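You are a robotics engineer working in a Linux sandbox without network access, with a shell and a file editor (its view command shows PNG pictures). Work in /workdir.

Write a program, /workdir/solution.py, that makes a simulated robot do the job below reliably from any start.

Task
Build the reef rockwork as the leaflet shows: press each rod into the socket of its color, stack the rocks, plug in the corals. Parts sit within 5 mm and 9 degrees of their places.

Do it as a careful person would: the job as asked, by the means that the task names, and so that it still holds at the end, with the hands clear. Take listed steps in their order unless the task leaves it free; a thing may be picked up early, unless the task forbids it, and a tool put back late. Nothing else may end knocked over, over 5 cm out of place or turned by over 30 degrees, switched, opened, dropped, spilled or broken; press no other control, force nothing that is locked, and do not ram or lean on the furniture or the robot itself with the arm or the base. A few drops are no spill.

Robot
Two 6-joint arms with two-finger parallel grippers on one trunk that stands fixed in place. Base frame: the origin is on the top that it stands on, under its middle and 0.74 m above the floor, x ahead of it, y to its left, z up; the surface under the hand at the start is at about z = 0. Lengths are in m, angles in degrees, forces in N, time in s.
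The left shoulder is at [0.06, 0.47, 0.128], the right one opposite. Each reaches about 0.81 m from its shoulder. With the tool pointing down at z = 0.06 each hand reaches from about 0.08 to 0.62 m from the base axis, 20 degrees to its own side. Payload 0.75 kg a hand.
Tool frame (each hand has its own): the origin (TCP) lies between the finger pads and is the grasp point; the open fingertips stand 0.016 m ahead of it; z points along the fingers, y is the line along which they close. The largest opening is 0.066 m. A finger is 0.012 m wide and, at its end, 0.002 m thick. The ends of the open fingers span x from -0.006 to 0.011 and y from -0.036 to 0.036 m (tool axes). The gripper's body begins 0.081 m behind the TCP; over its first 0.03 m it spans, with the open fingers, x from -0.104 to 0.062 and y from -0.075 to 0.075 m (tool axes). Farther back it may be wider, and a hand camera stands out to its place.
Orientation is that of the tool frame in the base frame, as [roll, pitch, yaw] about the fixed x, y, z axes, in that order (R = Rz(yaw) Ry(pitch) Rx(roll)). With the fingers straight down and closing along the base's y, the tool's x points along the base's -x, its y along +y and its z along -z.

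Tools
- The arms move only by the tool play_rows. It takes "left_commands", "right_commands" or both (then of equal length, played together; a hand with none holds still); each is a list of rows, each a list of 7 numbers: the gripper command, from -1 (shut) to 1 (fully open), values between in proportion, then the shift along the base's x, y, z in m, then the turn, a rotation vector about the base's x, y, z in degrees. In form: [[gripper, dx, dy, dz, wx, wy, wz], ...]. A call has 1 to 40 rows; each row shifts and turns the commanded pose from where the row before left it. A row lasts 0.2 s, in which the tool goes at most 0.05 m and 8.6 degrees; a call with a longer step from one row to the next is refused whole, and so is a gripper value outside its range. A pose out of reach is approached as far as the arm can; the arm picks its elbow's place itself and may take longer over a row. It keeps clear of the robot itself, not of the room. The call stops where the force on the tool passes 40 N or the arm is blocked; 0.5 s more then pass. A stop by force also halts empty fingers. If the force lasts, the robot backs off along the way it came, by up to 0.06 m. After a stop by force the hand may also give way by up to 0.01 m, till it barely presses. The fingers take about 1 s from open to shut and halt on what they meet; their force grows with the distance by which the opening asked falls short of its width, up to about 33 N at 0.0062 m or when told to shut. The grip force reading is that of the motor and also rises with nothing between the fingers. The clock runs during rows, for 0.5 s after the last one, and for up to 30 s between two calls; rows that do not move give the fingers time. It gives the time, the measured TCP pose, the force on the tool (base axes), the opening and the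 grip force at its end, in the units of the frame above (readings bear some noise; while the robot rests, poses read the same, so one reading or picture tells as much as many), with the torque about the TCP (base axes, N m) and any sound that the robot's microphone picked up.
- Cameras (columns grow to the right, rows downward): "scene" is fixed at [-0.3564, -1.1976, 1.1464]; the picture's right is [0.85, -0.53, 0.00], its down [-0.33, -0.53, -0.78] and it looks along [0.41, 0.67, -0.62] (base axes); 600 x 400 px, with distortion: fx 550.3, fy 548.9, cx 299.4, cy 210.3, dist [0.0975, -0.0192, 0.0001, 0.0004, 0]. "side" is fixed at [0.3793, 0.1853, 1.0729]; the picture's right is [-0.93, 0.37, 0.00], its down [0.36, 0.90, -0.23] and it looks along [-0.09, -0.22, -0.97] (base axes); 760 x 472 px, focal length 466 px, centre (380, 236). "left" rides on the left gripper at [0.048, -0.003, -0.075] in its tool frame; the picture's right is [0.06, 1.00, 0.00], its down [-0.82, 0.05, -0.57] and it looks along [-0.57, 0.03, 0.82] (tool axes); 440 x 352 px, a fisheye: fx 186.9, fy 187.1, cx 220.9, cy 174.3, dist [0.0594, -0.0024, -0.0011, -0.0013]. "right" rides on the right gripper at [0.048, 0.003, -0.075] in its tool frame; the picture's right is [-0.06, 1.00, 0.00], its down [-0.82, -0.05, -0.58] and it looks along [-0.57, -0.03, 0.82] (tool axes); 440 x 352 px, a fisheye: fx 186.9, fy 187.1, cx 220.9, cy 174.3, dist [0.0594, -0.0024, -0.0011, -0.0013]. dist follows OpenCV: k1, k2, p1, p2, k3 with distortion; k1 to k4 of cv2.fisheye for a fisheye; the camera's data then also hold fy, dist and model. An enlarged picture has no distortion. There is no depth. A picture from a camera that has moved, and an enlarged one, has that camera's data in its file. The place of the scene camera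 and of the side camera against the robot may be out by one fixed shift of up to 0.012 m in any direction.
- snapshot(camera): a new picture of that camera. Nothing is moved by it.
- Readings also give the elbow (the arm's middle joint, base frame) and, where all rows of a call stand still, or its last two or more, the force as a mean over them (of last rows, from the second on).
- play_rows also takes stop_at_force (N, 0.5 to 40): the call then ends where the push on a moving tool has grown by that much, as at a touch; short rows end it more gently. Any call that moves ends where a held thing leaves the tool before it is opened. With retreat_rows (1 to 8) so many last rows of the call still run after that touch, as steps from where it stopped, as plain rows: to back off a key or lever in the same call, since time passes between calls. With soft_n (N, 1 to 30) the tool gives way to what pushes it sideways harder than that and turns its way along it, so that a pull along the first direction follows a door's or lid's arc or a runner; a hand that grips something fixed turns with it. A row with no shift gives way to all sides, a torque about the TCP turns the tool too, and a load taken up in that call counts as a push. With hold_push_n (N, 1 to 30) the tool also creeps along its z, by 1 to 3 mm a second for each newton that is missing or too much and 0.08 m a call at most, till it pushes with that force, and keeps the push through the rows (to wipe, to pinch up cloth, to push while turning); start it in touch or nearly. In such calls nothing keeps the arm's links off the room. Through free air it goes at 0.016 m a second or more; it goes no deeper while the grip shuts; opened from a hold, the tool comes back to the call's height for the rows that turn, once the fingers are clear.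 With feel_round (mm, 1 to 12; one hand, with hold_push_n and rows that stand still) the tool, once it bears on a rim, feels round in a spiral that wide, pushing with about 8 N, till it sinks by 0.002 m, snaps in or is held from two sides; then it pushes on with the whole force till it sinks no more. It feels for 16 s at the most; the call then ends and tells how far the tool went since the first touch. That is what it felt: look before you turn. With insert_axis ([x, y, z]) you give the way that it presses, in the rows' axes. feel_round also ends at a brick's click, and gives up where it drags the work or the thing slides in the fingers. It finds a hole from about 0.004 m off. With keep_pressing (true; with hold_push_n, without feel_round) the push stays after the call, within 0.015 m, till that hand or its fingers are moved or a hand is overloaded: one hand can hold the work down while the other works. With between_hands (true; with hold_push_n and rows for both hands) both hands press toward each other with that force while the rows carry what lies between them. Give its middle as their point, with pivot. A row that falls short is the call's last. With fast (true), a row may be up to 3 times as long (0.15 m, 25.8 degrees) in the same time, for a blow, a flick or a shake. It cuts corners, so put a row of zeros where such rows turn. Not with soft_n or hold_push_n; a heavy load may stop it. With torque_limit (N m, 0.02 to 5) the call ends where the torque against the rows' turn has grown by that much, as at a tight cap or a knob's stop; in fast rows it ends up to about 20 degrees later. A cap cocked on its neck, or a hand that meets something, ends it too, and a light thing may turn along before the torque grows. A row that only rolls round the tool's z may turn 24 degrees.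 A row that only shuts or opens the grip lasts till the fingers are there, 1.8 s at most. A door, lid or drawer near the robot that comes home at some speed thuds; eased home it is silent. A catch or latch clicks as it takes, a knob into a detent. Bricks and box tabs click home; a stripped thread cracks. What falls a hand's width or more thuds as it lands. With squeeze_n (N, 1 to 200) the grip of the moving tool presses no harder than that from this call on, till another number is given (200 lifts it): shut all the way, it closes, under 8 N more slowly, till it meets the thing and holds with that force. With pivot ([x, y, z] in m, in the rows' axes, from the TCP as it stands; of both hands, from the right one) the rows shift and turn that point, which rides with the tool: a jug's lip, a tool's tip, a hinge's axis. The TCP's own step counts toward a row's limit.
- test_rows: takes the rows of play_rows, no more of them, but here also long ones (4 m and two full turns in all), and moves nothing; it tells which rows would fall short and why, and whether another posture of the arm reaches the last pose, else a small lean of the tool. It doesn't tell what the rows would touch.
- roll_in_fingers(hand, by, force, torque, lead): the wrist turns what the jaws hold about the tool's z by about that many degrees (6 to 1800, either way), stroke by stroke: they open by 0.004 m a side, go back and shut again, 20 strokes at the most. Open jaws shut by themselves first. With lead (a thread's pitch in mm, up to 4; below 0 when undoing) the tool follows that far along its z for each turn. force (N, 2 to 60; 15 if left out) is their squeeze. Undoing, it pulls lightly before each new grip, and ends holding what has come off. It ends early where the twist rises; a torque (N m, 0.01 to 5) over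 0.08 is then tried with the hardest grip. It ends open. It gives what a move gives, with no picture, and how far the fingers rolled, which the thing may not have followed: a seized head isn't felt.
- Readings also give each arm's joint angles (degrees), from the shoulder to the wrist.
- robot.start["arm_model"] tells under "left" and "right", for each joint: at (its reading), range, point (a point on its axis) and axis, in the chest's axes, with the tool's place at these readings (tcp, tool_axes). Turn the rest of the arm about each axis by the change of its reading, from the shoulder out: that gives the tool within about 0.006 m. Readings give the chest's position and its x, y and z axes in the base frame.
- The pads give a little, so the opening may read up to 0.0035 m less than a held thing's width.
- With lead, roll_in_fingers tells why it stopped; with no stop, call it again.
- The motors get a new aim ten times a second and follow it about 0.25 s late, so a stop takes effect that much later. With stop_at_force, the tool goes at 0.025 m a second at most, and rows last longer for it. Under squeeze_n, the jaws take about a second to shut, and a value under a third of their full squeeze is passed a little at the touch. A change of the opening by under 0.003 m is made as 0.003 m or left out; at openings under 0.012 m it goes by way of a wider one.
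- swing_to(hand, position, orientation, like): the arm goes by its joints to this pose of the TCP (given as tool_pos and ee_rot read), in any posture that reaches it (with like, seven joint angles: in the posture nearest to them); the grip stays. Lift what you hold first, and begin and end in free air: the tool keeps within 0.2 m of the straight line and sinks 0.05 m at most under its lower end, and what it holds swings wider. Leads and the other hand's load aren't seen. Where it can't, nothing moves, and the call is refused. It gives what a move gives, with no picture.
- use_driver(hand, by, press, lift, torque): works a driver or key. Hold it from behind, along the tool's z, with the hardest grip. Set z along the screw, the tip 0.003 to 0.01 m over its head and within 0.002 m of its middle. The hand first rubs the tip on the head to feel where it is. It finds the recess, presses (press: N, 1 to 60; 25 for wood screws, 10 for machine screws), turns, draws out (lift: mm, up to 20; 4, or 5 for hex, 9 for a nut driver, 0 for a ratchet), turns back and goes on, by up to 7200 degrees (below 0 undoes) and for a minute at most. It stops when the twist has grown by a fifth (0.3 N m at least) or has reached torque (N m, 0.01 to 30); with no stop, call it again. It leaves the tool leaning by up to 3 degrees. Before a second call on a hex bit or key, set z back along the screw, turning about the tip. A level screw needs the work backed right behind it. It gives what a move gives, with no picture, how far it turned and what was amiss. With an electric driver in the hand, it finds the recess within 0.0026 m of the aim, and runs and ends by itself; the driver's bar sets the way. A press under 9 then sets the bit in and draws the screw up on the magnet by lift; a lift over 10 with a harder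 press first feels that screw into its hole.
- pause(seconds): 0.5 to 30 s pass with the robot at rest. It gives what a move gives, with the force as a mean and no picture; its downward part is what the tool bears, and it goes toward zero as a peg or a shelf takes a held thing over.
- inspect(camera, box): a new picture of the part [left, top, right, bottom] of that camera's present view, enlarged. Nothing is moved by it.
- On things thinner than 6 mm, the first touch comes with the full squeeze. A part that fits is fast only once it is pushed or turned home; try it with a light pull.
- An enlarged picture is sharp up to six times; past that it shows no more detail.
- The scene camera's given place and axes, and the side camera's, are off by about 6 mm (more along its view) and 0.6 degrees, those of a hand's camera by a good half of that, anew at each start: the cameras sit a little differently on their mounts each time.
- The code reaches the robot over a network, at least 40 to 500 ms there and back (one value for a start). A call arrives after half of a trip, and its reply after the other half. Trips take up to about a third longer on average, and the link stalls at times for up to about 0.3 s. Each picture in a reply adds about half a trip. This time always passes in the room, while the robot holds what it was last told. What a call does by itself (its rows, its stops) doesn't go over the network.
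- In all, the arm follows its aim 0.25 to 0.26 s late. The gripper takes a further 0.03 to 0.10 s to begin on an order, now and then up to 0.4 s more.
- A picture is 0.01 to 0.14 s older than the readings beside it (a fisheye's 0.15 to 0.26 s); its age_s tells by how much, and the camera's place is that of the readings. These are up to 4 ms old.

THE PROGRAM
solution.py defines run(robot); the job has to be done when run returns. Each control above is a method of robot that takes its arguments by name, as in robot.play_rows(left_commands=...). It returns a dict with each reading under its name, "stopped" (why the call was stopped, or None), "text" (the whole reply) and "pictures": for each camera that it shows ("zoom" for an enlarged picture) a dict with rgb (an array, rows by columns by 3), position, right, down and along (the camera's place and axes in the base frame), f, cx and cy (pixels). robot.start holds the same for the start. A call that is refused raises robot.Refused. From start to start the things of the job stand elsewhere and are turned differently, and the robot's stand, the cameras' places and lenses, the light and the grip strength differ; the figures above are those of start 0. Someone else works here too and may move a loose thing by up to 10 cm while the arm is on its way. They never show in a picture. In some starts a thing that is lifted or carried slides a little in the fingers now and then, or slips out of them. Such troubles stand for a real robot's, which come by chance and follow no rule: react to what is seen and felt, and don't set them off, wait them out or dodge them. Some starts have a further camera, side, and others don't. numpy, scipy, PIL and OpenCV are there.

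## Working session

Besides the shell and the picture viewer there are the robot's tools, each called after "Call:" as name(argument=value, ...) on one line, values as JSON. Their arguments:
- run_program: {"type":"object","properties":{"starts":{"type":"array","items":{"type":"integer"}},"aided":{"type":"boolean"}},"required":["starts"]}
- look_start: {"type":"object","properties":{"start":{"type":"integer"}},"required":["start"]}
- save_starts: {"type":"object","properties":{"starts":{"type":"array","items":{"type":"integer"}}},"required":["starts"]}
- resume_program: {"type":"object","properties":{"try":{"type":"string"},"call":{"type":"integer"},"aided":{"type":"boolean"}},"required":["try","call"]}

Start 0 reads:
time_s: 0.0
left_tool_pos: [0.3369, 0.1044, 0.2125]
left_ee_rot: [179.0, -0.8, 179.7]
left_ft_force: [-0.2, -0.3, 0.9]
left_wrist_torque: [0.01, 0.0, 0.01]
left_finger_gap: 0.066
left_gripper_force: 0.0
left_joint angles: [52.8, 21.2, 0.0, 63.8, 0.1, 96.3, 52.5]
left_elbow: [0.159, 0.3389, 0.3861]
right_tool_pos: [0.3784, -0.2518, 0.214]
right_ee_rot: [-179.3, -1.0, -179.9]
right_ft_force: [0.1, 0.2, 0.6]
right_wrist_torque: [0.0, 0.03, -0.05]
right_finger_gap: 0.066
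right_gripper_force: 0.0
right_joint angles: [34.4, 6.0, 0.0, 85.3, 0.0, 90.0, 34.2]
right_elbow: [0.1339, -0.419, 0.42]
chest position: [-0.0, -0.0001, 0.128]
chest axes: [[1.0, -0.0002, 0.0], [0.0002, 1.0, 0.0], [0.0, 0.0, 1.0]]
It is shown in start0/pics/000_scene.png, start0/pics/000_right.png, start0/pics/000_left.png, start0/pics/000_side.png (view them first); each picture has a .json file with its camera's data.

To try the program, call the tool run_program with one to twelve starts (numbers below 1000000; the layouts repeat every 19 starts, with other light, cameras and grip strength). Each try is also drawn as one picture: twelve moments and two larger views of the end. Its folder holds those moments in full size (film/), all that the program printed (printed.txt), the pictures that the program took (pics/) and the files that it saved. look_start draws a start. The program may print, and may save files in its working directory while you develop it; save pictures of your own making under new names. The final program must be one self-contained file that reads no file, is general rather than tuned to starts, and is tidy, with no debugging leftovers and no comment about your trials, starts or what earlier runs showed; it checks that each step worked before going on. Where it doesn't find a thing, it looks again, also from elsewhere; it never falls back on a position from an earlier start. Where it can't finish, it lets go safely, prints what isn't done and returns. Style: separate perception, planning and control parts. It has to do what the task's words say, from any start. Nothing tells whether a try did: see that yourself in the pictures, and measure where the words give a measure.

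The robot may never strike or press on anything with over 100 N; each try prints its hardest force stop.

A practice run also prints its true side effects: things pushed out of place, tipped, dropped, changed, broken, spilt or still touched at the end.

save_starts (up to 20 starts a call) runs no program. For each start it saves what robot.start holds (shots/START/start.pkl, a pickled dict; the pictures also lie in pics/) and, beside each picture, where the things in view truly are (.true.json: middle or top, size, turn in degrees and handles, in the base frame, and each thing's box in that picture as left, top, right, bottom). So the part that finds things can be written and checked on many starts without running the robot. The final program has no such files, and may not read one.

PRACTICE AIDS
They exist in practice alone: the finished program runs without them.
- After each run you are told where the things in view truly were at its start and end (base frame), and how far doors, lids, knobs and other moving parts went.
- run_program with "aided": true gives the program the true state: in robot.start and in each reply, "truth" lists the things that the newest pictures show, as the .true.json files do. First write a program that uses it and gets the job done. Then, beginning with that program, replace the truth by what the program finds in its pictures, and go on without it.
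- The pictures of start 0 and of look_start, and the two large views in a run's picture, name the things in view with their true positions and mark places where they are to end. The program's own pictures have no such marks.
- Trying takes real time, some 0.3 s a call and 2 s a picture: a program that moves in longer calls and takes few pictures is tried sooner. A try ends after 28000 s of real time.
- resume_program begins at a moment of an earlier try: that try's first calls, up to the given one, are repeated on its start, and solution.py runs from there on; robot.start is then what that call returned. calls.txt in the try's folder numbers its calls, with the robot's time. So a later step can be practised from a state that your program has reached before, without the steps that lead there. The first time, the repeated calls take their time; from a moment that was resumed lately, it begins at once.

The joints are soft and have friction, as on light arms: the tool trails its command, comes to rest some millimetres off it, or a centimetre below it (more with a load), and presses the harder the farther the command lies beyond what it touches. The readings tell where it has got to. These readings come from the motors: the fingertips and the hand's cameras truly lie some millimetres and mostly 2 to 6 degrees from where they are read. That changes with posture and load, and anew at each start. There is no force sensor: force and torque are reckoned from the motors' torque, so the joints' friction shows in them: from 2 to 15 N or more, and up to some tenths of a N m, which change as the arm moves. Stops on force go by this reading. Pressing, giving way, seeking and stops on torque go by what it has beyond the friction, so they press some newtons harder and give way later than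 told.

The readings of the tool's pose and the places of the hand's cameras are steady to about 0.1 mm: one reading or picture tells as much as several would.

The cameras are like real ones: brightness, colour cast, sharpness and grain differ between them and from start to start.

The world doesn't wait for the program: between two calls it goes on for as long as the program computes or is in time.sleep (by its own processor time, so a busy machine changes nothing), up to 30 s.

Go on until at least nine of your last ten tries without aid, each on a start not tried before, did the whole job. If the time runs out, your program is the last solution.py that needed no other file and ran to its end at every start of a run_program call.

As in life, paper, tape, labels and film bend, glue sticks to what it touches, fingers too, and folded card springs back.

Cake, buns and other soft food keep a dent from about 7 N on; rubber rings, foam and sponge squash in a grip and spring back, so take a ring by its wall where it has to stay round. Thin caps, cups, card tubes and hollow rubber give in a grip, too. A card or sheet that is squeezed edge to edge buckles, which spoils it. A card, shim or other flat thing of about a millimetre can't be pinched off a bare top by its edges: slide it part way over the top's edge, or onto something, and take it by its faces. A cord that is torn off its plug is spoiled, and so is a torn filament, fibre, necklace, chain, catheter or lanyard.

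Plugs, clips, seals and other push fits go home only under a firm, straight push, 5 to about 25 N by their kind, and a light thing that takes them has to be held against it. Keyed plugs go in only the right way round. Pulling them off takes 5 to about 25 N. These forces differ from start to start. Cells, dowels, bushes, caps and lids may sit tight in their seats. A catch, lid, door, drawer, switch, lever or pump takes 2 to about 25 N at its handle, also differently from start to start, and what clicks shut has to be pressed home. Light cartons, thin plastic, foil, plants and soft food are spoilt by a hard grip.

```bash
cd /workdir; ls -laR . | head -50; nproc; free -g; python3 -c "import numpy, scipy, cv2, PIL; print(numpy.__version__, scipy.__version__, cv2.__version__, PIL.__version__)"; python3 --version; pip list 2>/dev/null
```

```text
.:
total 16
drwxr-xr-x  4 agent agent 4096 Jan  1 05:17 .
drwxr-xr-x 22 root  root  4096 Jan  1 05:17 ..
drwxr-xr-x  2 agent agent 4096 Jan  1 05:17 pics
drwxr-xr-x  3 agent agent 4096 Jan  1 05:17 start0

./pics:
total 8
drwxr-xr-x 2 agent agent 4096 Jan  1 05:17 .
drwxr-xr-x 4 agent agent 4096 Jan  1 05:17 ..

./start0:
total 12
drwxr-xr-x 3 agent agent 4096 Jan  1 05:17 .
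drwxr-xr-x 4 agent agent 4096 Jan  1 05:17 ..
drwxr-xr-x 2 agent agent 4096 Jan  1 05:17 pics

./start0/pics:
total 1268
drwxr-xr-x 2 agent agent   4096 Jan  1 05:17 .
drwxr-xr-x 3 agent agent   4096 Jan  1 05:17 ..
-rw-r--r-- 1 agent agent    276 Jan  1  1970 000_left.json
-rw-r--r-- 1 agent agent 214866 Jan  1  1970 000_left.png
-rw-r--r-- 1 agent agent    278 Jan  1  1970 000_right.json
-rw-r--r-- 1 agent agent 206870 Jan  1  1970 000_right.png
-rw-r--r-- 1 agent agent    277 Jan  1  1970 000_scene.json
-rw-r--r-- 1 agent agent 355311 Jan  1  1970 000_scene.png
-rw-r--r-- 1 agent agent    198 Jan  1  1970 000_side.json
-rw-r--r-- 1 agent agent 487862 Jan  1  1970 000_side.png
2
               total        used        free      shared  buff/cache   available
Mem:               3           0           3           0           0           3
Swap:              0           0           0
2.3.5 1.16.1 4.12.0 12.3.0
Python 3.13.15
```

View /workdir/start0/pics/000_scene.png

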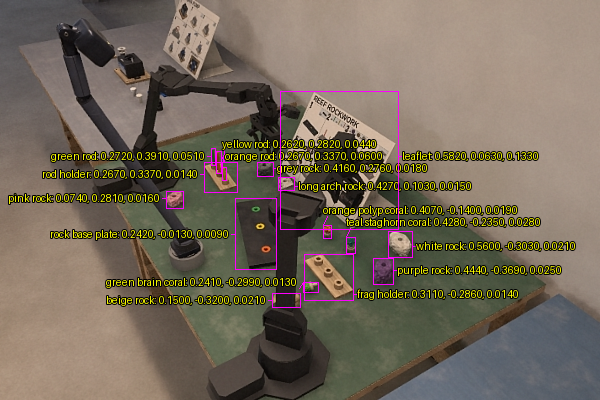

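View /workdir/start0/pics/000_side.png

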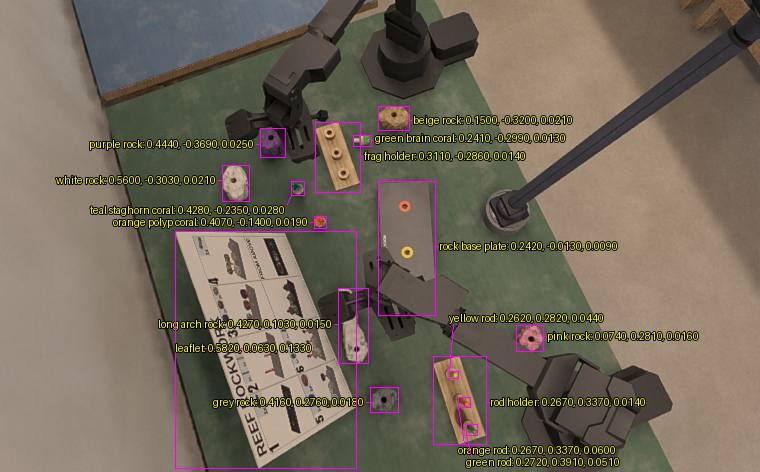

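View /workdir/start0/pics/000_left.png

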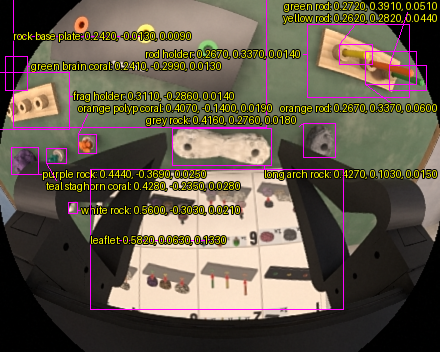

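View /workdir/start0/pics/000_right.png

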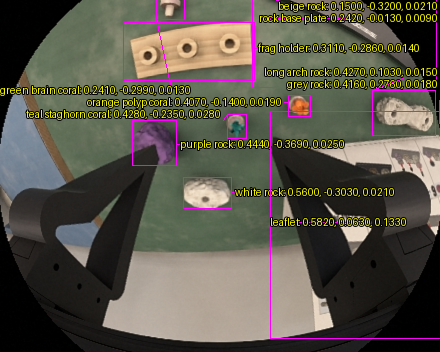

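Call:
save_starts(starts=[0,1,2,3,4,5,6,7,8,9,10,11,12,13,14,15,16,17,18])

```text
shots/0: start.pkl, pics/000_scene.true.json, pics/000_right.true.json, pics/000_left.true.json, pics/000_side.true.json
shots/1: start.pkl, pics/000_scene.true.json, pics/000_right.true.json, pics/000_left.true.json, pics/000_side.true.json
shots/2: start.pkl, pics/000_scene.true.json, pics/000_right.true.json, pics/000_left.true.json, pics/000_side.true.json
shots/3: start.pkl, pics/000_scene.true.json, pics/000_right.true.json, pics/000_left.true.json, pics/000_side.true.json
shots/4: start.pkl, pics/000_scene.true.json, pics/000_right.true.json, pics/000_left.true.json, pics/000_side.true.json
shots/5: start.pkl, pics/000_scene.true.json, pics/000_right.true.json, pics/000_left.true.json, pics/000_side.true.json
shots/6: start.pkl, pics/000_scene.true.json, pics/000_right.true.json, pics/000_left.true.json, pics/000_side.true.json
shots/7: start.pkl, pics/000_scene.true.json, pics/000_right.true.json, pics/000_left.true.json, pics/000_side.true.json
shots/8: start.pkl, pics/000_scene.true.json, pics/000_right.true.json, pics/000_left.true.json, pics/000_side.true.json
shots/9: start.pkl, pics/000_scene.true.json, pics/000_right.true.json, pics/000_left.true.json, pics/000_side.true.json
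shots/10: start.pkl, pics/000_scene.true.json, pics/000_right.true.json, pics/000_left.true.json, pics/000_side.true.json
shots/11: start.pkl, pics/000_scene.true.json, pics/000_right.true.json, pics/000_left.true.json, pics/000_side.true.json
shots/12: start.pkl, pics/000_scene.true.json, pics/000_right.true.json, pics/000_left.true.json, pics/000_side.true.json
shots/13: start.pkl, pics/000_scene.true.json, pics/000_right.true.json, pics/000_left.true.json, pics/000_side.true.json
shots/14: start.pkl, pics/000_scene.true.json, pics/000_right.true.json, pics/000_left.true.json, pics/000_side.true.json
shots/15: start.pkl, pics/000_scene.true.json, pics/000_right.true.json, pics/000_left.true.json, pics/000_side.true.json
shots/16: start.pkl, pics/000_scene.true.json, pics/000_right.true.json, pics/000_left.true.json, pics/000_side.true.json
shots/17: start.pkl, pics/000_scene.true.json, pics/000_right.true.json, pics/000_left.true.json, pics/000_side.true.json
shots/18: start.pkl, pics/000_scene.true.json, pics/000_right.true.json, pics/000_left.true.json, pics/000_side.true.json
```

```bash
cd /workdir; cat start0/pics/*.json; ls -R shots | head -40
```

```text
{"position": [0.2905, 0.1007, 0.2894], "right": [-0.0537, 0.9984, 0.0192], "down": [0.8248, 0.0335, 0.5644], "along": [0.5629, 0.0461, -0.8252], "f": 186.9, "cx": 220.9, "cy": 174.3, "fy": 187.1, "dist": [0.0594, -0.0024, -0.0011, -0.0013], "model": "fisheye", "age_s": 0.252}{"position": [0.3318, -0.2483, 0.289], "right": [0.0578, 0.9983, -0.0122], "down": [0.8262, -0.0409, 0.5619], "along": [0.5604, -0.0425, -0.8271], "f": 186.9, "cx": 220.9, "cy": 174.3, "fy": 187.1, "dist": [0.0594, -0.0024, -0.0011, -0.0013], "model": "fisheye", "age_s": 0.198}{"position": [-0.3564, -1.1976, 1.1464], "right": [0.8504, -0.5262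, 0.0], "down": [-0.3272, -0.5288, -0.7831], "along": [0.4121, 0.666, -0.6218], "f": 550.3, "cx": 299.4, "cy": 210.3, "fy": 548.9, "dist": [0.0975, -0.0192, 0.0001, 0.0004, 0], "model": "radial", "age_s": 0.099}{"position": [0.3793, 0.1853, 1.0729], "right": [-0.9272, 0.3745, 0.0], "down": [0.3641, 0.9015, -0.2339], "along": [-0.0876, -0.2169, -0.9723], "f": 465.8, "cx": 380.0, "cy": 236.0, "age_s": 0.075}shots:
0
1
10
11
12
13
14
15
16
17
18
2
3
4
5
6
7
8
9

shots/0:
pics
start.pkl

shots/0/pics:
000_left.json
000_left.png
000_left.true.json
000_right.json
000_right.png
000_right.true.json
000_scene.json
000_scene.png
000_scene.true.json
000_side.json
000_side.png
000_side.true.json

shots/1:
```

```bash
cd /workdir; cat shots/0/pics/000_side.true.json; echo; python3 -c "
import pickle
d=pickle.load(open('shots/0/start.pkl','rb'))
for k,v in d.items():
    if k=='pictures':
        for c,p in v.items(): print(c,{a:(b if a!='rgb' else b.shape) for a,b in p.items()})
    else: print(k,':',v)
"
```

```text
{"time_s": 0.0, "things": [{"name": "rock base plate", "centre": [0.242, -0.013, 0.009], "size": [0.31, 0.12, 0.018], "yaw": 70.0, "tilt": 0, "foot_top_z": [0.0, 0.018], "box": [378, 181, 435, 315]}, {"name": "white rock", "centre": [0.56, -0.303, 0.021], "size": [0.089, 0.058, 0.042], "yaw": 79.0, "tilt": 0, "foot_top_z": [0.0, 0.042], "box": [222, 165, 249, 201]}, {"name": "beige rock", "centre": [0.15, -0.32, 0.021], "size": [0.076, 0.056, 0.042], "yaw": -23.0, "tilt": 0, "foot_top_z": [0.0, 0.042], "box": [378, 106, 409, 130]}, {"name": "purple rock", "centre": [0.444, -0.369, 0.025], "size": [0.075, 0.053, 0.05], "yaw": -147.0, "tilt": 0, "foot_top_z": [0.0, 0.05], "box": [260, 128, 285, 157]}, {"name": "pink rock", "centre": [0.074, 0.281, 0.016], "size": [0.067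, 0.048, 0.032], "yaw": 34.0, "tilt": 0, "foot_top_z": [0.0, 0.032], "box": [516, 325, 543, 351]}, {"name": "grey rock", "centre": [0.416, 0.276, 0.018], "size": [0.06, 0.049, 0.036], "yaw": 1.0, "tilt": 0, "foot_top_z": [0.0, 0.036], "box": [370, 387, 398, 412]}, {"name": "long arch rock", "centre": [0.427, 0.103, 0.015], "size": [0.168, 0.05, 0.03], "yaw": -96.0, "tilt": 0, "foot_top_z": [0.0, 0.03], "box": [338, 288, 368, 363]}, {"name": "teal staghorn coral", "centre": [0.428, -0.235, 0.028], "size": [0.026, 0.026, 0.055], "yaw": 28.0, "tilt": 0, "foot_top_z": [0.0, 0.055], "box": [291, 181, 304, 195]}, {"name": "orange polyp coral", "centre": [0.407, -0.14, 0.019], "size": [0.026, 0.026, 0.038], "yaw": -71.0, "tilt": 0, "foot_top_z": [0.0, 0.038], "box": [314, 216, 326, 228]}, {"name": "green brain coral", "centre": [0.241, -0.299, 0.013], "size": [0.026, 0.026, 0.043], "yaw": -75.0, "tilt": 102, "foot_top_z": [-0.008, 0.034], "box": [353, 135, 371, 146]}, {"name": "orange rod", "centre": [0.267, 0.337, 0.06], "size": [0.01, 0.01, 0.1], "yaw": -95.0, "tilt": 0, "foot_top_z": [0.01, 0.11], "box": [458, 397, 470, 407]}, {"name": "yellow rod", "centre": [0.262, 0.282, 0.044], "size": [0.01, 0.01, 0.068], "yaw": -95.0, "tilt": 0, "foot_top_z": [0.01, 0.078], "box": [449, 371, 458, 378]}, {"name": "green rod", "centre": [0.272, 0.391, 0.051], "size": [0.01, 0.01, 0.082], "yaw": -95.0, "tilt": 0, "foot_top_z": [0.01, 0.092], "box": [466, 424, 477, 435]}, {"name": "frag holder", "centre": [0.311, -0.286, 0.014], "size": [0.17, 0.06, 0.028], "yaw": -93.0, "tilt": 0, "foot_top_z": [0.0, 0.028], "box": [315, 122, 360, 192]}, {"name": "leaflet", "centre": [0.582, 0.063, 0.133], "size": [0.42, 0.193, 0.265], "yaw": -88.0, "tilt": 0, "foot_top_z": [0.0, 0.265], "box": [175, 231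, 356, 468]}, {"name": "rod holder", "centre": [0.267, 0.337, 0.014], "size": [0.17, 0.06, 0.028], "yaw": -95.0, "tilt": 0, "foot_top_z": [0.0, 0.028], "box": [433, 356, 486, 444]}]}
stopped : None
text : time_s: 0.0
left_tool_pos: [0.3369, 0.1044, 0.2125]
left_ee_rot: [179.0, -0.8, 179.7]
left_ft_force: [-0.2, -0.3, 0.9]
left_wrist_torque: [0.01, 0.0, 0.01]
left_finger_gap: 0.066
left_gripper_force: 0.0
left_joint angles: [52.8, 21.2, 0.0, 63.8, 0.1, 96.3, 52.5]
left_elbow: [0.159, 0.3389, 0.3861]
right_tool_pos: [0.3784, -0.2518, 0.214]
right_ee_rot: [-179.3, -1.0, -179.9]
right_ft_force: [0.1, 0.2, 0.6]
right_wrist_torque: [0.0, 0.03, -0.05]
right_finger_gap: 0.066
right_gripper_force: 0.0
right_joint angles: [34.4, 6.0, 0.0, 85.3, 0.0, 90.0, 34.2]
right_elbow: [0.1339, -0.419, 0.42]
chest position: [-0.0, -0.0001, 0.128]
chest axes: [[1.0, -0.0002, 0.0], [0.0002, 1.0, 0.0], [0.0, 0.0, 1.0]]
time_s : 0.0
left_tool_pos : [0.3369, 0.1044, 0.2125]
left_ee_rot : [179.0, -0.8, 179.7]
left_ft_force : [-0.2, -0.3, 0.9]
left_wrist_torque : [0.01, 0.0, 0.01]
left_finger_gap : 0.066
left_gripper_force : 0.0
left_joint angles : [52.8, 21.2, 0.0, 63.8, 0.1, 96.3, 52.5]
left_elbow : [0.159, 0.3389, 0.3861]
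right_tool_pos : [0.3784, -0.2518, 0.214]
right_ee_rot : [-179.3, -1.0, -179.9]
right_ft_force : [0.1, 0.2, 0.6]
right_wrist_torque : [0.0, 0.03, -0.05]
right_finger_gap : 0.066
right_gripper_force : 0.0
right_joint angles : [34.4, 6.0, 0.0, 85.3, 0.0, 90.0, 34.2]
right_elbow : [0.1339, -0.419, 0.42]
chest position : [-0.0, -0.0001, 0.128]
chest axes : [[1.0, -0.0002, 0.0], [0.0002, 1.0, 0.0], [0.0, 0.0, 1.0]]
scene {'position': array([-0.3564, -1.1976,  1.1464]), 'right': array([ 0.8504, -0.5262,  0.    ]), 'down': array([-0.3272, -0.5288, -0.7831]), 'along': array([ 0.4121,  0.666 , -0.6218]), 'f': 550.3, 'cx': 299.4, 'cy': 210.3, 'fy': 548.9, 'dist': array([ 0.0975, -0.0192,  0.0001,  0.0004,  0.    ]), 'model': 'radial', 'age_s': 0.099, 'rgb': (400, 600, 3)}
right {'position': array([ 0.3318, -0.2483,  0.289 ]), 'right': array([ 0.0578,  0.9983, -0.0122]), 'down': array([ 0.8262, -0.0409,  0.5619]), 'along': array([ 0.5604, -0.0425, -0.8271]), 'f': 186.9, 'cx': 220.9, 'cy': 174.3, 'fy': 187.1, 'dist': array([ 0.0594, -0.0024, -0.0011, -0.0013]), 'model': 'fisheye', 'age_s': 0.198, 'rgb': (352, 440, 3)}
left {'position': array([0.2905, 0.1007, 0.2894]), 'right': array([-0.0537,  0.9984,  0.0192]), 'down': array([0.8248, 0.0335, 0.5644]), 'along': array([ 0.5629,  0.0461, -0.8252]), 'f': 186.9, 'cx': 220.9, 'cy': 174.3, 'fy': 187.1, 'dist': array([ 0.0594, -0.0024, -0.0011, -0.0013]), 'model': 'fisheye', 'age_s': 0.252, 'rgb': (352, 440, 3)}
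side {'position': array([0.3793, 0.1853, 1.0729]), 'right': array([-0.9272,  0.3745,  0.    ]), 'down': array([ 0.3641,  0.9015, -0.2339]), 'along': array([-0.0876, -0.2169, -0.9723]), 'f': 465.8, 'cx': 380.0, 'cy': 236.0, 'age_s': 0.075, 'rgb': (472, 760, 3)}
arm_model : {'left': {'at': [52.82, 21.23, 0.0, 63.78, 0.06, 96.33, 52.46], 'range': [[-175.0, 175.0], [-104.0, 70.0], [0.0, 0.0], [2.0, 178.0], [-175.0, 175.0], [-105.0, 126.0], [-175.0, 175.0]], 'point': [[0.06, 0.47, -0.048], [0.06, 0.47, 0.0], [0.06, 0.47, 0.0], [0.1592, 0.3392, 0.2581], [0.2796, 0.1805, 0.2755], [0.3398, 0.1011, 0.2842], [0.3382, 0.103, 0.1795]], 'axis': [[0.0, 0.0, -1.0], [0.7968, 0.6043, 0.0], [0.0, 0.0, 0.0], [0.7968, 0.6043, 0.0], [-0.602, 0.7937, -0.087], [0.7968, 0.6042, -0.0011], [0.015, -0.0179, 0.9997]], 'slides': [False, False, False, False, False, False, False], 'tcp': [0.3369, 0.1047, 0.0845], 'tool_axes': [[-0.9999, 0.0055, 0.0143], [0.0057, 0.9998, 0.0179], [-0.0142, 0.0179, -0.9997]]}, 'right': {'at': [34.42, 5.96, 0.0, 85.3, 0.03, 89.95, 34.22], 'range': [[-175.0, 175.0], [-104.0, 70.0], [0.0, 0.0], [2.0, 178.0], [-175.0, 175.0], [-105.0, 126.0], [-175.0, 175.0]], 'point': [[0.06, -0.47, -0.048], [0.06, -0.47, 0.0], [0.06, -0.47, 0.0], [0.1346, -0.4189, 0.2922], [0.2995, -0.3059, 0.2878], [0.382, -0.2494, 0.2856], [0.3801, -0.2506, 0.1809]], 'axis': [[0.0, 0.0, 1.0], [-0.5653, 0.8249, 0.0], [0.0, 0.0, 0.0], [-0.5653, 0.8249, 0.0], [0.8247, 0.5651, -0.0221], [-0.5653, 0.8249, 0.0006], [-0.0179, -0.0116, -0.9998]], 'slides': [False, False, False, False, False, False, False], 'tcp': [0.3785, -0.2517, 0.0859], 'tool_axes': [[-0.9999, -0.0026, 0.0171], [-0.0028, 0.9999, -0.0115], [-0.0171, -0.0116, -0.9998]]}}
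```

View /workdir/shots/0/pics/000_scene.png

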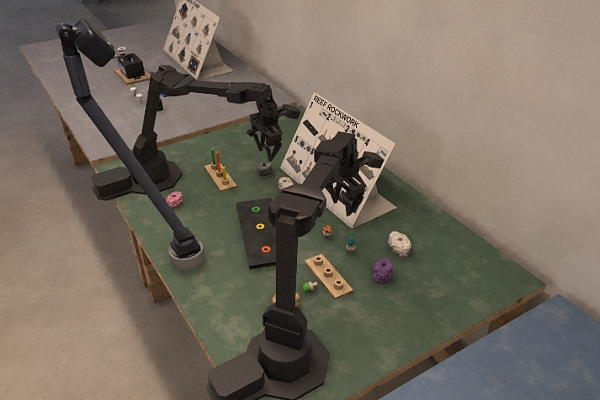

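```bash
cd /workdir; mkdir -p dev; cat > dev/lay.py <<'E'
import json,glob,pickle
for s in range(19):
    th={}
    for f in glob.glob(f'shots/{s}/pics/*.true.json'):
        for t in json.load(open(f))['things']: th[t['name']]=t
    d=pickle.load(open(f'shots/{s}/start.pkl','rb'))
    print('==',s,list(d['pictures']),d['left_tool_pos'],d['right_tool_pos'], d['arm_model']['left']['point'][1],d['arm_model']['right']['point'][1],d['chest position'])
    for n in sorted(th):
        t=th[n]; print('  ',n,t['centre'],t['size'],t['yaw'],t['tilt'], {k:v for k,v in t.items() if k not in('name','centre','size','yaw','tilt','foot_top_z','box')} or '')
E
python3 dev/lay.py > dev/lay.txt; head -130 dev/lay.txt
```

```text
== 0 ['scene', 'right', 'left', 'side'] [0.3369, 0.1044, 0.2125] [0.3784, -0.2518, 0.214] [0.06, 0.47, 0.0] [0.06, -0.47, 0.0] [-0.0, -0.0001, 0.128]
   beige rock [0.15, -0.32, 0.021] [0.076, 0.056, 0.042] -23.0 0 
   frag holder [0.311, -0.286, 0.014] [0.17, 0.06, 0.028] -93.0 0 
   green brain coral [0.241, -0.299, 0.013] [0.026, 0.026, 0.043] -75.0 102 
   green rod [0.272, 0.391, 0.051] [0.01, 0.01, 0.082] -95.0 0 
   grey rock [0.416, 0.276, 0.018] [0.06, 0.049, 0.036] 1.0 0 
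   leaflet [0.582, 0.063, 0.133] [0.42, 0.193, 0.265] -88.0 0 
   long arch rock [0.427, 0.103, 0.015] [0.168, 0.05, 0.03] -96.0 0 
   orange polyp coral [0.407, -0.14, 0.019] [0.026, 0.026, 0.038] -71.0 0 
   orange rod [0.267, 0.337, 0.06] [0.01, 0.01, 0.1] -95.0 0 
   pink rock [0.074, 0.281, 0.016] [0.067, 0.048, 0.032] 34.0 0 
   purple rock [0.444, -0.369, 0.025] [0.075, 0.053, 0.05] -147.0 0 
   rock base plate [0.242, -0.013, 0.009] [0.31, 0.12, 0.018] 70.0 0 
   rod holder [0.267, 0.337, 0.014] [0.17, 0.06, 0.028] -95.0 0 
   teal staghorn coral [0.428, -0.235, 0.028] [0.026, 0.026, 0.055] 28.0 0 
   white rock [0.56, -0.303, 0.021] [0.089, 0.058, 0.042] 79.0 0 
   yellow rod [0.262, 0.282, 0.044] [0.01, 0.01, 0.068] -95.0 0 
== 1 ['scene', 'right', 'left', 'side'] [0.3338, 0.253, 0.2707] [0.3392, -0.0914, 0.2124] [0.06, 0.47, 0.0] [0.06, -0.47, 0.0] [-0.0002, -0.0001, 0.128]
   beige rock [0.164, -0.341, 0.021] [0.076, 0.056, 0.042] 66.0 0 
   frag holder [0.33, -0.24, 0.014] [0.17, 0.06, 0.028] -90.0 0 
   green brain coral [0.25, -0.415, 0.022] [0.026, 0.026, 0.043] -19.0 0 
   green rod [0.215, 0.399, 0.051] [0.01, 0.01, 0.082] -115.0 0 
   grey rock [0.522, 0.392, 0.018] [0.06, 0.049, 0.036] 96.0 0 
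   leaflet [0.586, 0.105, 0.133] [0.42, 0.193, 0.265] -87.0 0 
   long arch rock [0.279, 0.544, 0.015] [0.168, 0.05, 0.03] -14.0 0 
   orange polyp coral [0.11, 0.047, 0.019] [0.026, 0.026, 0.038] -55.0 0 
   orange rod [0.192, 0.35, 0.06] [0.01, 0.01, 0.1] -115.0 0 
   pink rock [0.363, 0.326, 0.016] [0.067, 0.048, 0.032] 30.0 0 
   purple rock [0.424, -0.259, 0.025] [0.075, 0.053, 0.05] -59.0 0 
   rock base plate [0.321, 0.067, 0.009] [0.31, 0.12, 0.018] -128.0 0 
   rod holder [0.192, 0.35, 0.014] [0.17, 0.06, 0.028] -115.0 0 
   teal staghorn coral [0.259, -0.27, 0.028] [0.026, 0.026, 0.055] 62.0 0 
   white rock [0.078, -0.131, 0.021] [0.089, 0.058, 0.042] -41.0 0 
   yellow rod [0.168, 0.3, 0.044] [0.01, 0.01, 0.068] -115.0 0 
== 2 ['scene', 'right', 'left', 'side'] [0.3494, 0.0419, 0.2104] [0.342, -0.2406, 0.2513] [0.06, 0.47, 0.0] [0.06, -0.47, 0.0] [-0.0001, 0.0001, 0.128]
   beige rock [0.085, -0.332, 0.021] [0.076, 0.056, 0.042] 15.0 0 
   frag holder [0.263, -0.39, 0.014] [0.17, 0.06, 0.028] -69.0 0 
   green brain coral [0.373, -0.069, 0.022] [0.026, 0.026, 0.043] -9.0 0 
   green rod [0.128, 0.255, 0.051] [0.01, 0.01, 0.082] -114.0 0 
   grey rock [0.318, 0.11, 0.018] [0.06, 0.049, 0.036] -129.0 0 
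   leaflet [0.514, -0.17, 0.133] [0.42, 0.193, 0.265] -88.0 0 
   long arch rock [0.233, 0.162, 0.015] [0.168, 0.05, 0.03] -90.0 0 
   orange polyp coral [0.198, -0.32, 0.014] [0.026, 0.026, 0.038] 49.0 99 
   orange rod [0.106, 0.204, 0.06] [0.01, 0.01, 0.1] -114.0 0 
   pink rock [0.438, 0.255, 0.016] [0.067, 0.048, 0.032] -69.0 0 
   purple rock [0.374, -0.478, 0.025] [0.075, 0.053, 0.05] -82.0 0 
   rock base plate [0.21, -0.106, 0.009] [0.31, 0.12, 0.018] -94.0 0 
   rod holder [0.106, 0.204, 0.014] [0.17, 0.06, 0.028] -114.0 0 
   teal staghorn coral [0.208, -0.572, 0.028] [0.026, 0.026, 0.055] -154.0 0 
   white rock [0.012, -0.143, 0.021] [0.089, 0.058, 0.042] -85.0 0 
   yellow rod [0.083, 0.154, 0.044] [0.01, 0.01, 0.068] -114.0 0 
== 3 ['scene', 'right', 'left', 'side'] [0.3316, 0.1237, 0.2668] [0.2945, -0.197, 0.3074] [0.06, 0.47, 0.0] [0.06, -0.47, 0.0] [0.0001, -0.0001, 0.1282]
   beige rock [0.228, -0.32, 0.021] [0.076, 0.056, 0.042] 162.0 0 
   frag holder [0.33, -0.34, 0.014] [0.17, 0.06, 0.028] -90.0 0 
   green brain coral [0.416, -0.387, 0.022] [0.026, 0.026, 0.043] -71.0 0 
   green rod [0.138, 0.301, 0.051] [0.01, 0.01, 0.082] -58.0 0 
   grey rock [0.413, 0.232, 0.018] [0.06, 0.049, 0.036] -30.0 0 
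   leaflet [0.598, -0.069, 0.133] [0.42, 0.193, 0.265] -90.0 0 
   long arch rock [0.298, 0.269, 0.015] [0.168, 0.05, 0.03] 95.0 0 
   orange polyp coral [0.109, -0.286, 0.019] [0.026, 0.026, 0.038] 85.0 0 
   orange rod [0.166, 0.254, 0.06] [0.01, 0.01, 0.1] -58.0 0 
   pink rock [0.29, -0.094, 0.016] [0.067, 0.048, 0.032] -88.0 0 
   purple rock [0.21, -0.501, 0.025] [0.075, 0.053, 0.05] -96.0 0 
   rock base plate [0.266, 0.046, 0.009] [0.31, 0.12, 0.018] -11.0 0 
   rod holder [0.166, 0.254, 0.014] [0.17, 0.06, 0.028] -58.0 0 
   teal staghorn coral [0.409, -0.231, 0.028] [0.026, 0.026, 0.055] 33.0 0 
   white rock [0.317, -0.203, 0.021] [0.089, 0.058, 0.042] 168.0 0 
   yellow rod [0.195, 0.207, 0.044] [0.01, 0.01, 0.068] -58.0 0 
== 4 ['scene', 'right', 'left', 'side'] [0.3278, 0.1315, 0.2377] [0.3663, -0.1992, 0.2129] [0.06, 0.47, 0.0] [0.06, -0.47, 0.0] [0.0, 0.0, 0.1279]
   beige rock [0.235, -0.346, 0.021] [0.076, 0.056, 0.042] 14.0 0 
   frag holder [0.342, -0.376, 0.014] [0.17, 0.06, 0.028] -97.0 0 
   green brain coral [0.452, -0.263, 0.022] [0.026, 0.026, 0.043] -173.0 0 
   green rod [0.087, 0.248, 0.051] [0.01, 0.01, 0.082] -104.0 0 
   grey rock [0.494, 0.24, 0.018] [0.06, 0.049, 0.036] 8.0 0 
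   leaflet [0.608, -0.16, 0.133] [0.42, 0.193, 0.265] -85.0 0 
   long arch rock [0.298, 0.338, 0.015] [0.168, 0.05, 0.03] 92.0 0 
   orange polyp coral [0.149, -0.17, 0.019] [0.026, 0.026, 0.038] -2.0 0 
   orange rod [0.074, 0.195, 0.06] [0.01, 0.01, 0.1] -104.0 0 
   pink rock [0.383, 0.012, 0.016] [0.067, 0.048, 0.032] 136.0 0 
   purple rock [0.245, -0.462, 0.025] [0.075, 0.053, 0.05] -95.0 0 
   rock base plate [0.248, -0.017, 0.009] [0.31, 0.12, 0.018] -93.0 0 
   rod holder [0.074, 0.195, 0.014] [0.17, 0.06, 0.028] -104.0 0 
   teal staghorn coral [0.336, -0.279, 0.028] [0.026, 0.026, 0.055] 11.0 0 
   white rock [0.1, -0.294, 0.021] [0.089, 0.058, 0.042] -3.0 0 
   yellow rod [0.06, 0.142, 0.044] [0.01, 0.01, 0.068] -104.0 0 
== 5 ['scene', 'right', 'left', 'side'] [0.3279, 0.1301, 0.2118] [0.3294, -0.1243, 0.2427] [0.06, 0.47, 0.0] [0.06, -0.47, 0.0] [-0.0001, -0.0001, 0.1281]
   beige rock [0.22, -0.381, 0.021] [0.076, 0.056, 0.042] 165.0 0 
   frag holder [0.339, -0.295, 0.014] [0.17, 0.06, 0.028] -99.0 0 
   green brain coral [0.116, -0.176, 0.022] [0.026, 0.026, 0.043] -97.0 0 
   green rod [0.117, 0.316, 0.051] [0.01, 0.01, 0.082] -111.0 0 
   grey rock [0.503, 0.323, 0.018] [0.06, 0.049, 0.036] 112.0 0 
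   leaflet [0.57, -0.073, 0.133] [0.42, 0.193, 0.265] -91.0 0 
   long arch rock [0.295, 0.248, 0.015] [0.168, 0.05, 0.03] -85.0 0 
   orange polyp coral [0.402, -0.206, 0.019] [0.026, 0.026, 0.038] -136.0 0 
   orange rod [0.097, 0.265, 0.06] [0.01, 0.01, 0.1] -111.0 0 
   pink rock [0.384, 0.028, 0.016] [0.067, 0.048, 0.032] -118.0 0 
   purple rock [0.14, -0.268, 0.025] [0.075, 0.053, 0.05] 147.0 0 
   rock base plate [0.213, -0.027, 0.009] [0.31, 0.12, 0.018] -91.0 0 
   rod holder [0.097, 0.265, 0.014] [0.17, 0.06, 0.028] -111.0 0 
   teal staghorn coral [0.197, -0.453, 0.028] [0.026, 0.026, 0.055] -63.0 0 
   white rock [0.368, -0.082, 0.021] [0.089, 0.058, 0.042] -93.0 0 
   yellow rod [0.077, 0.213, 0.044] [0.01, 0.01, 0.068] -111.0 0 
== 6 ['scene', 'right', 'left', 'side'] [0.3185, 0.1537, 0.277] [0.3301, -0.1216, 0.2129] [0.06, 0.47, 0.0] [0.06, -0.47, 0.0] [0.0001, -0.0001, 0.128]
   beige rock [0.207, -0.378, 0.021] [0.076, 0.056, 0.042] -89.0 0 
   frag holder [0.35, -0.253, 0.014] [0.17, 0.06, 0.028] -119.0 0 
   green brain coral [0.123, -0.343, 0.022] [0.026, 0.026, 0.043] -112.0 0 
   green rod [0.205, 0.358, 0.051] [0.01, 0.01, 0.082] -120.0 0 
   grey rock [0.405, 0.425, 0.018] [0.06, 0.049, 0.036] 105.0 0 
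   leaflet [0.621, 0.018, 0.133] [0.42, 0.193, 0.265] -100.0 0 
   long arch rock [0.289, 0.405, 0.015] [0.168, 0.05, 0.03] -90.0 0 
   orange polyp coral [0.415, -0.23, 0.019] [0.026, 0.026, 0.038] 161.0 0 
   orange rod [0.178, 0.31, 0.06] [0.01, 0.01, 0.1] -120.0 0 
   pink rock [0.402, 0.264, 0.016] [0.067, 0.048, 0.032] -136.0 0 
   purple rock [0.226, -0.464, 0.025] [0.075, 0.053, 0.05] -172.0 0 
   rock base plate [0.276, 0.09, 0.009] [0.31, 0.12, 0.018] 160.0 0 
   rod holder [0.178, 0.31, 0.014] [0.17, 0.06, 0.028] -120.0 0 
   teal staghorn coral [0.438, -0.106, 0.028] [0.026, 0.026, 0.055] -163.0 0 
   white rock [0.166, -0.141, 0.021] [0.089, 0.058, 0.042] -14.0 0 
   yellow rod [0.15, 0.263, 0.044] [0.01, 0.01, 0.068] -120.0 0 
== 7 ['scene', 'right', 'left', 'side'] [0.3477, 0.2323, 0.2407] [0.3492, -0.0425, 0.2117] [0.06, 0.47, 0.0] [0.06, -0.47, 0.0] [-0.0, -0.0, 0.1279]
   beige rock [0.011, -0.266, 0.021] [0.076, 0.056, 0.042] 71.0 0 
   frag holder [0.33, -0.24, 0.014] [0.17, 0.06, 0.028] -90.0 0 
   green brain coral [0.401, -0.299, 0.022] [0.026, 0.026, 0.043] -176.0 0 
   green rod [0.211, 0.403, 0.051] [0.01, 0.01, 0.082] -81.0 0 
   grey rock [0.043, 0.195, 0.018] [0.06, 0.049, 0.036] 135.0 0 
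   leaflet [0.592, 0.033, 0.133] [0.42, 0.193, 0.265] -92.0 0 
   long arch rock [0.346, 0.346, 0.015] [0.168, 0.05, 0.03] -107.0 0 
   orange polyp coral [0.434, 0.137, 0.019] [0.026, 0.026, 0.038] -59.0 0 
   orange rod [0.22, 0.349, 0.06] [0.01, 0.01, 0.1] -81.0 0 
   pink rock [0.535, 0.326, 0.016] [0.067, 0.048, 0.032] -125.0 0 
```

```bash
cd /workdir; cat > dev/mont.py <<'E'
import sys,cv2,numpy as np
def mont(files,out,cols=3,w=None,label=True):
    ims=[cv2.imread(f) if isinstance(f,str) else f for f in files]
    if w: ims=[cv2.resize(i,(w,int(i.shape[0]*w/i.shape[1])),interpolation=cv2.INTER_AREA if w<i.shape[1] else cv2.INTER_CUBIC) for i in ims]
    H=max(i.shape[0] for i in ims);W=max(i.shape[1] for i in ims)
    rows=(len(ims)+cols-1)//cols
    o=np.zeros((rows*H,cols*W,3),np.uint8)
    for k,i in enumerate(ims):
        y,x=k//cols*H,k%cols*W
        o[y:y+i.shape[0],x:x+i.shape[1]]=i
        if label and isinstance(files[k],str): cv2.putText(o,files[k][-34:],(x+3,y+12),0,0.4,(0,255,255),1)
    cv2.imwrite(out,o)
if __name__=='__main__':
    mont(sys.argv[4:],sys.argv[1],int(sys.argv[2]),int(sys.argv[3]) or None)
E
python3 dev/mont.py dev/m.png 3 0 shots/{1,2,3,4,5,6,7,8,9}/pics/000_scene.png;  python3 dev/mont.py dev/m2.png 3 0 shots/{10,11,12,13,14,15,16,17,18}/pics/000_scene.png
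```

```text
(no output)
```

View /workdir/dev/m.png

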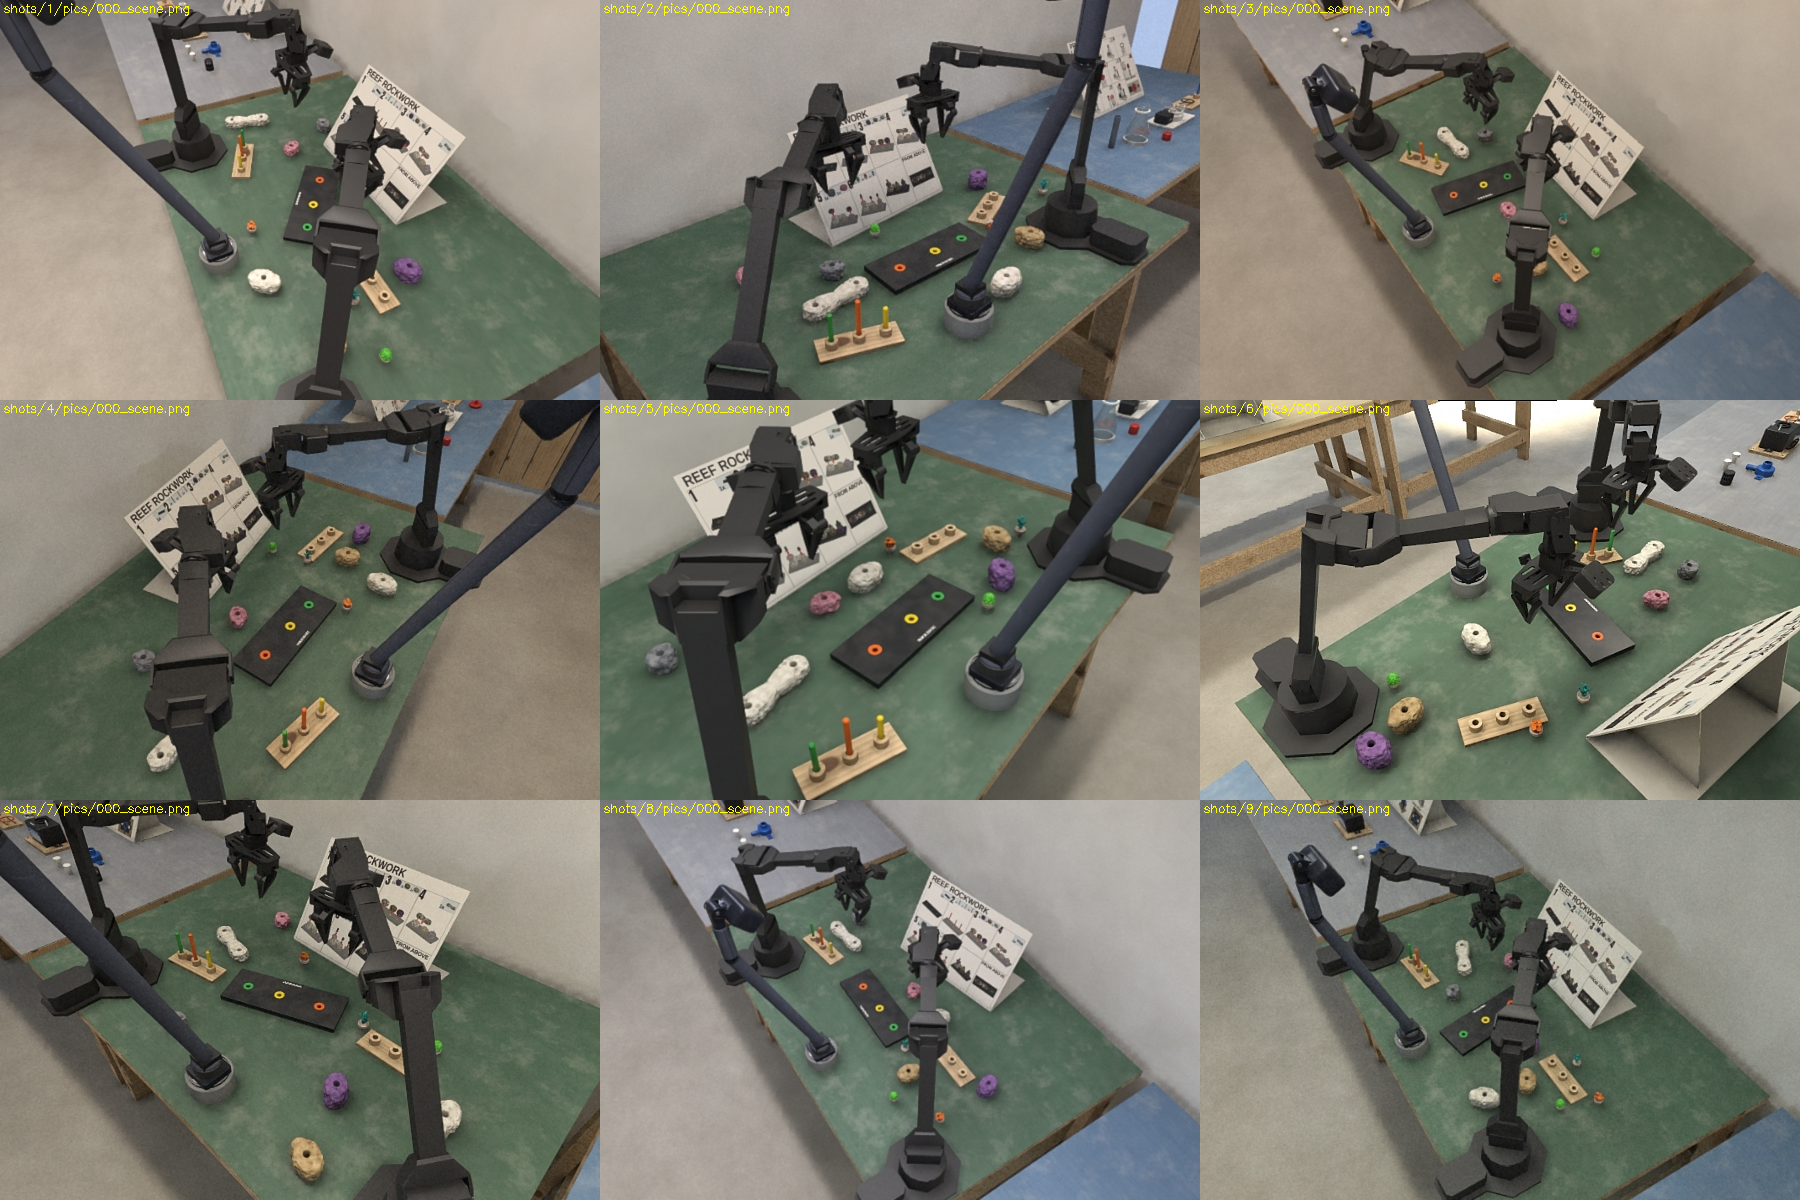

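Call:
look_start(start=2)

```text
time_s: 0.0
left_tool_pos: [0.3494, 0.0419, 0.2104]
left_ee_rot: [178.9, -0.8, 179.5]
left_ft_force: [0.5, -0.8, 1.1]
left_wrist_torque: [0.0, 0.01, 0.01]
left_finger_gap: 0.066
left_gripper_force: 0.1
left_joint angles: [55.9, 38.6, 0.0, 35.0, 0.1, 107.8, 55.4]
left_elbow: [0.1909, 0.2761, 0.325]
right_tool_pos: [0.342, -0.2406, 0.2513]
right_ee_rot: [-179.2, -0.9, -179.9]
right_ft_force: [-0.5, -0.6, 0.1]
right_wrist_torque: [0.0, 0.0, 0.0]
right_finger_gap: 0.066
right_gripper_force: 0.1
right_joint angles: [39.1, 1.8, 0.0, 83.5, 0.0, 95.9, 38.9]
right_elbow: [0.113, -0.426, 0.4258]
chest position: [-0.0001, 0.0001, 0.128]
chest axes: [[1.0, -0.0002, 0.0], [0.0002, 1.0, 0.0], [0.0, 0.0, 1.0]]
pictures: runs/002_start2/pics/000_scene.png, runs/002_start2/pics/000_right.png, runs/002_start2/pics/000_left.png, runs/002_start2/pics/000_side.png
```

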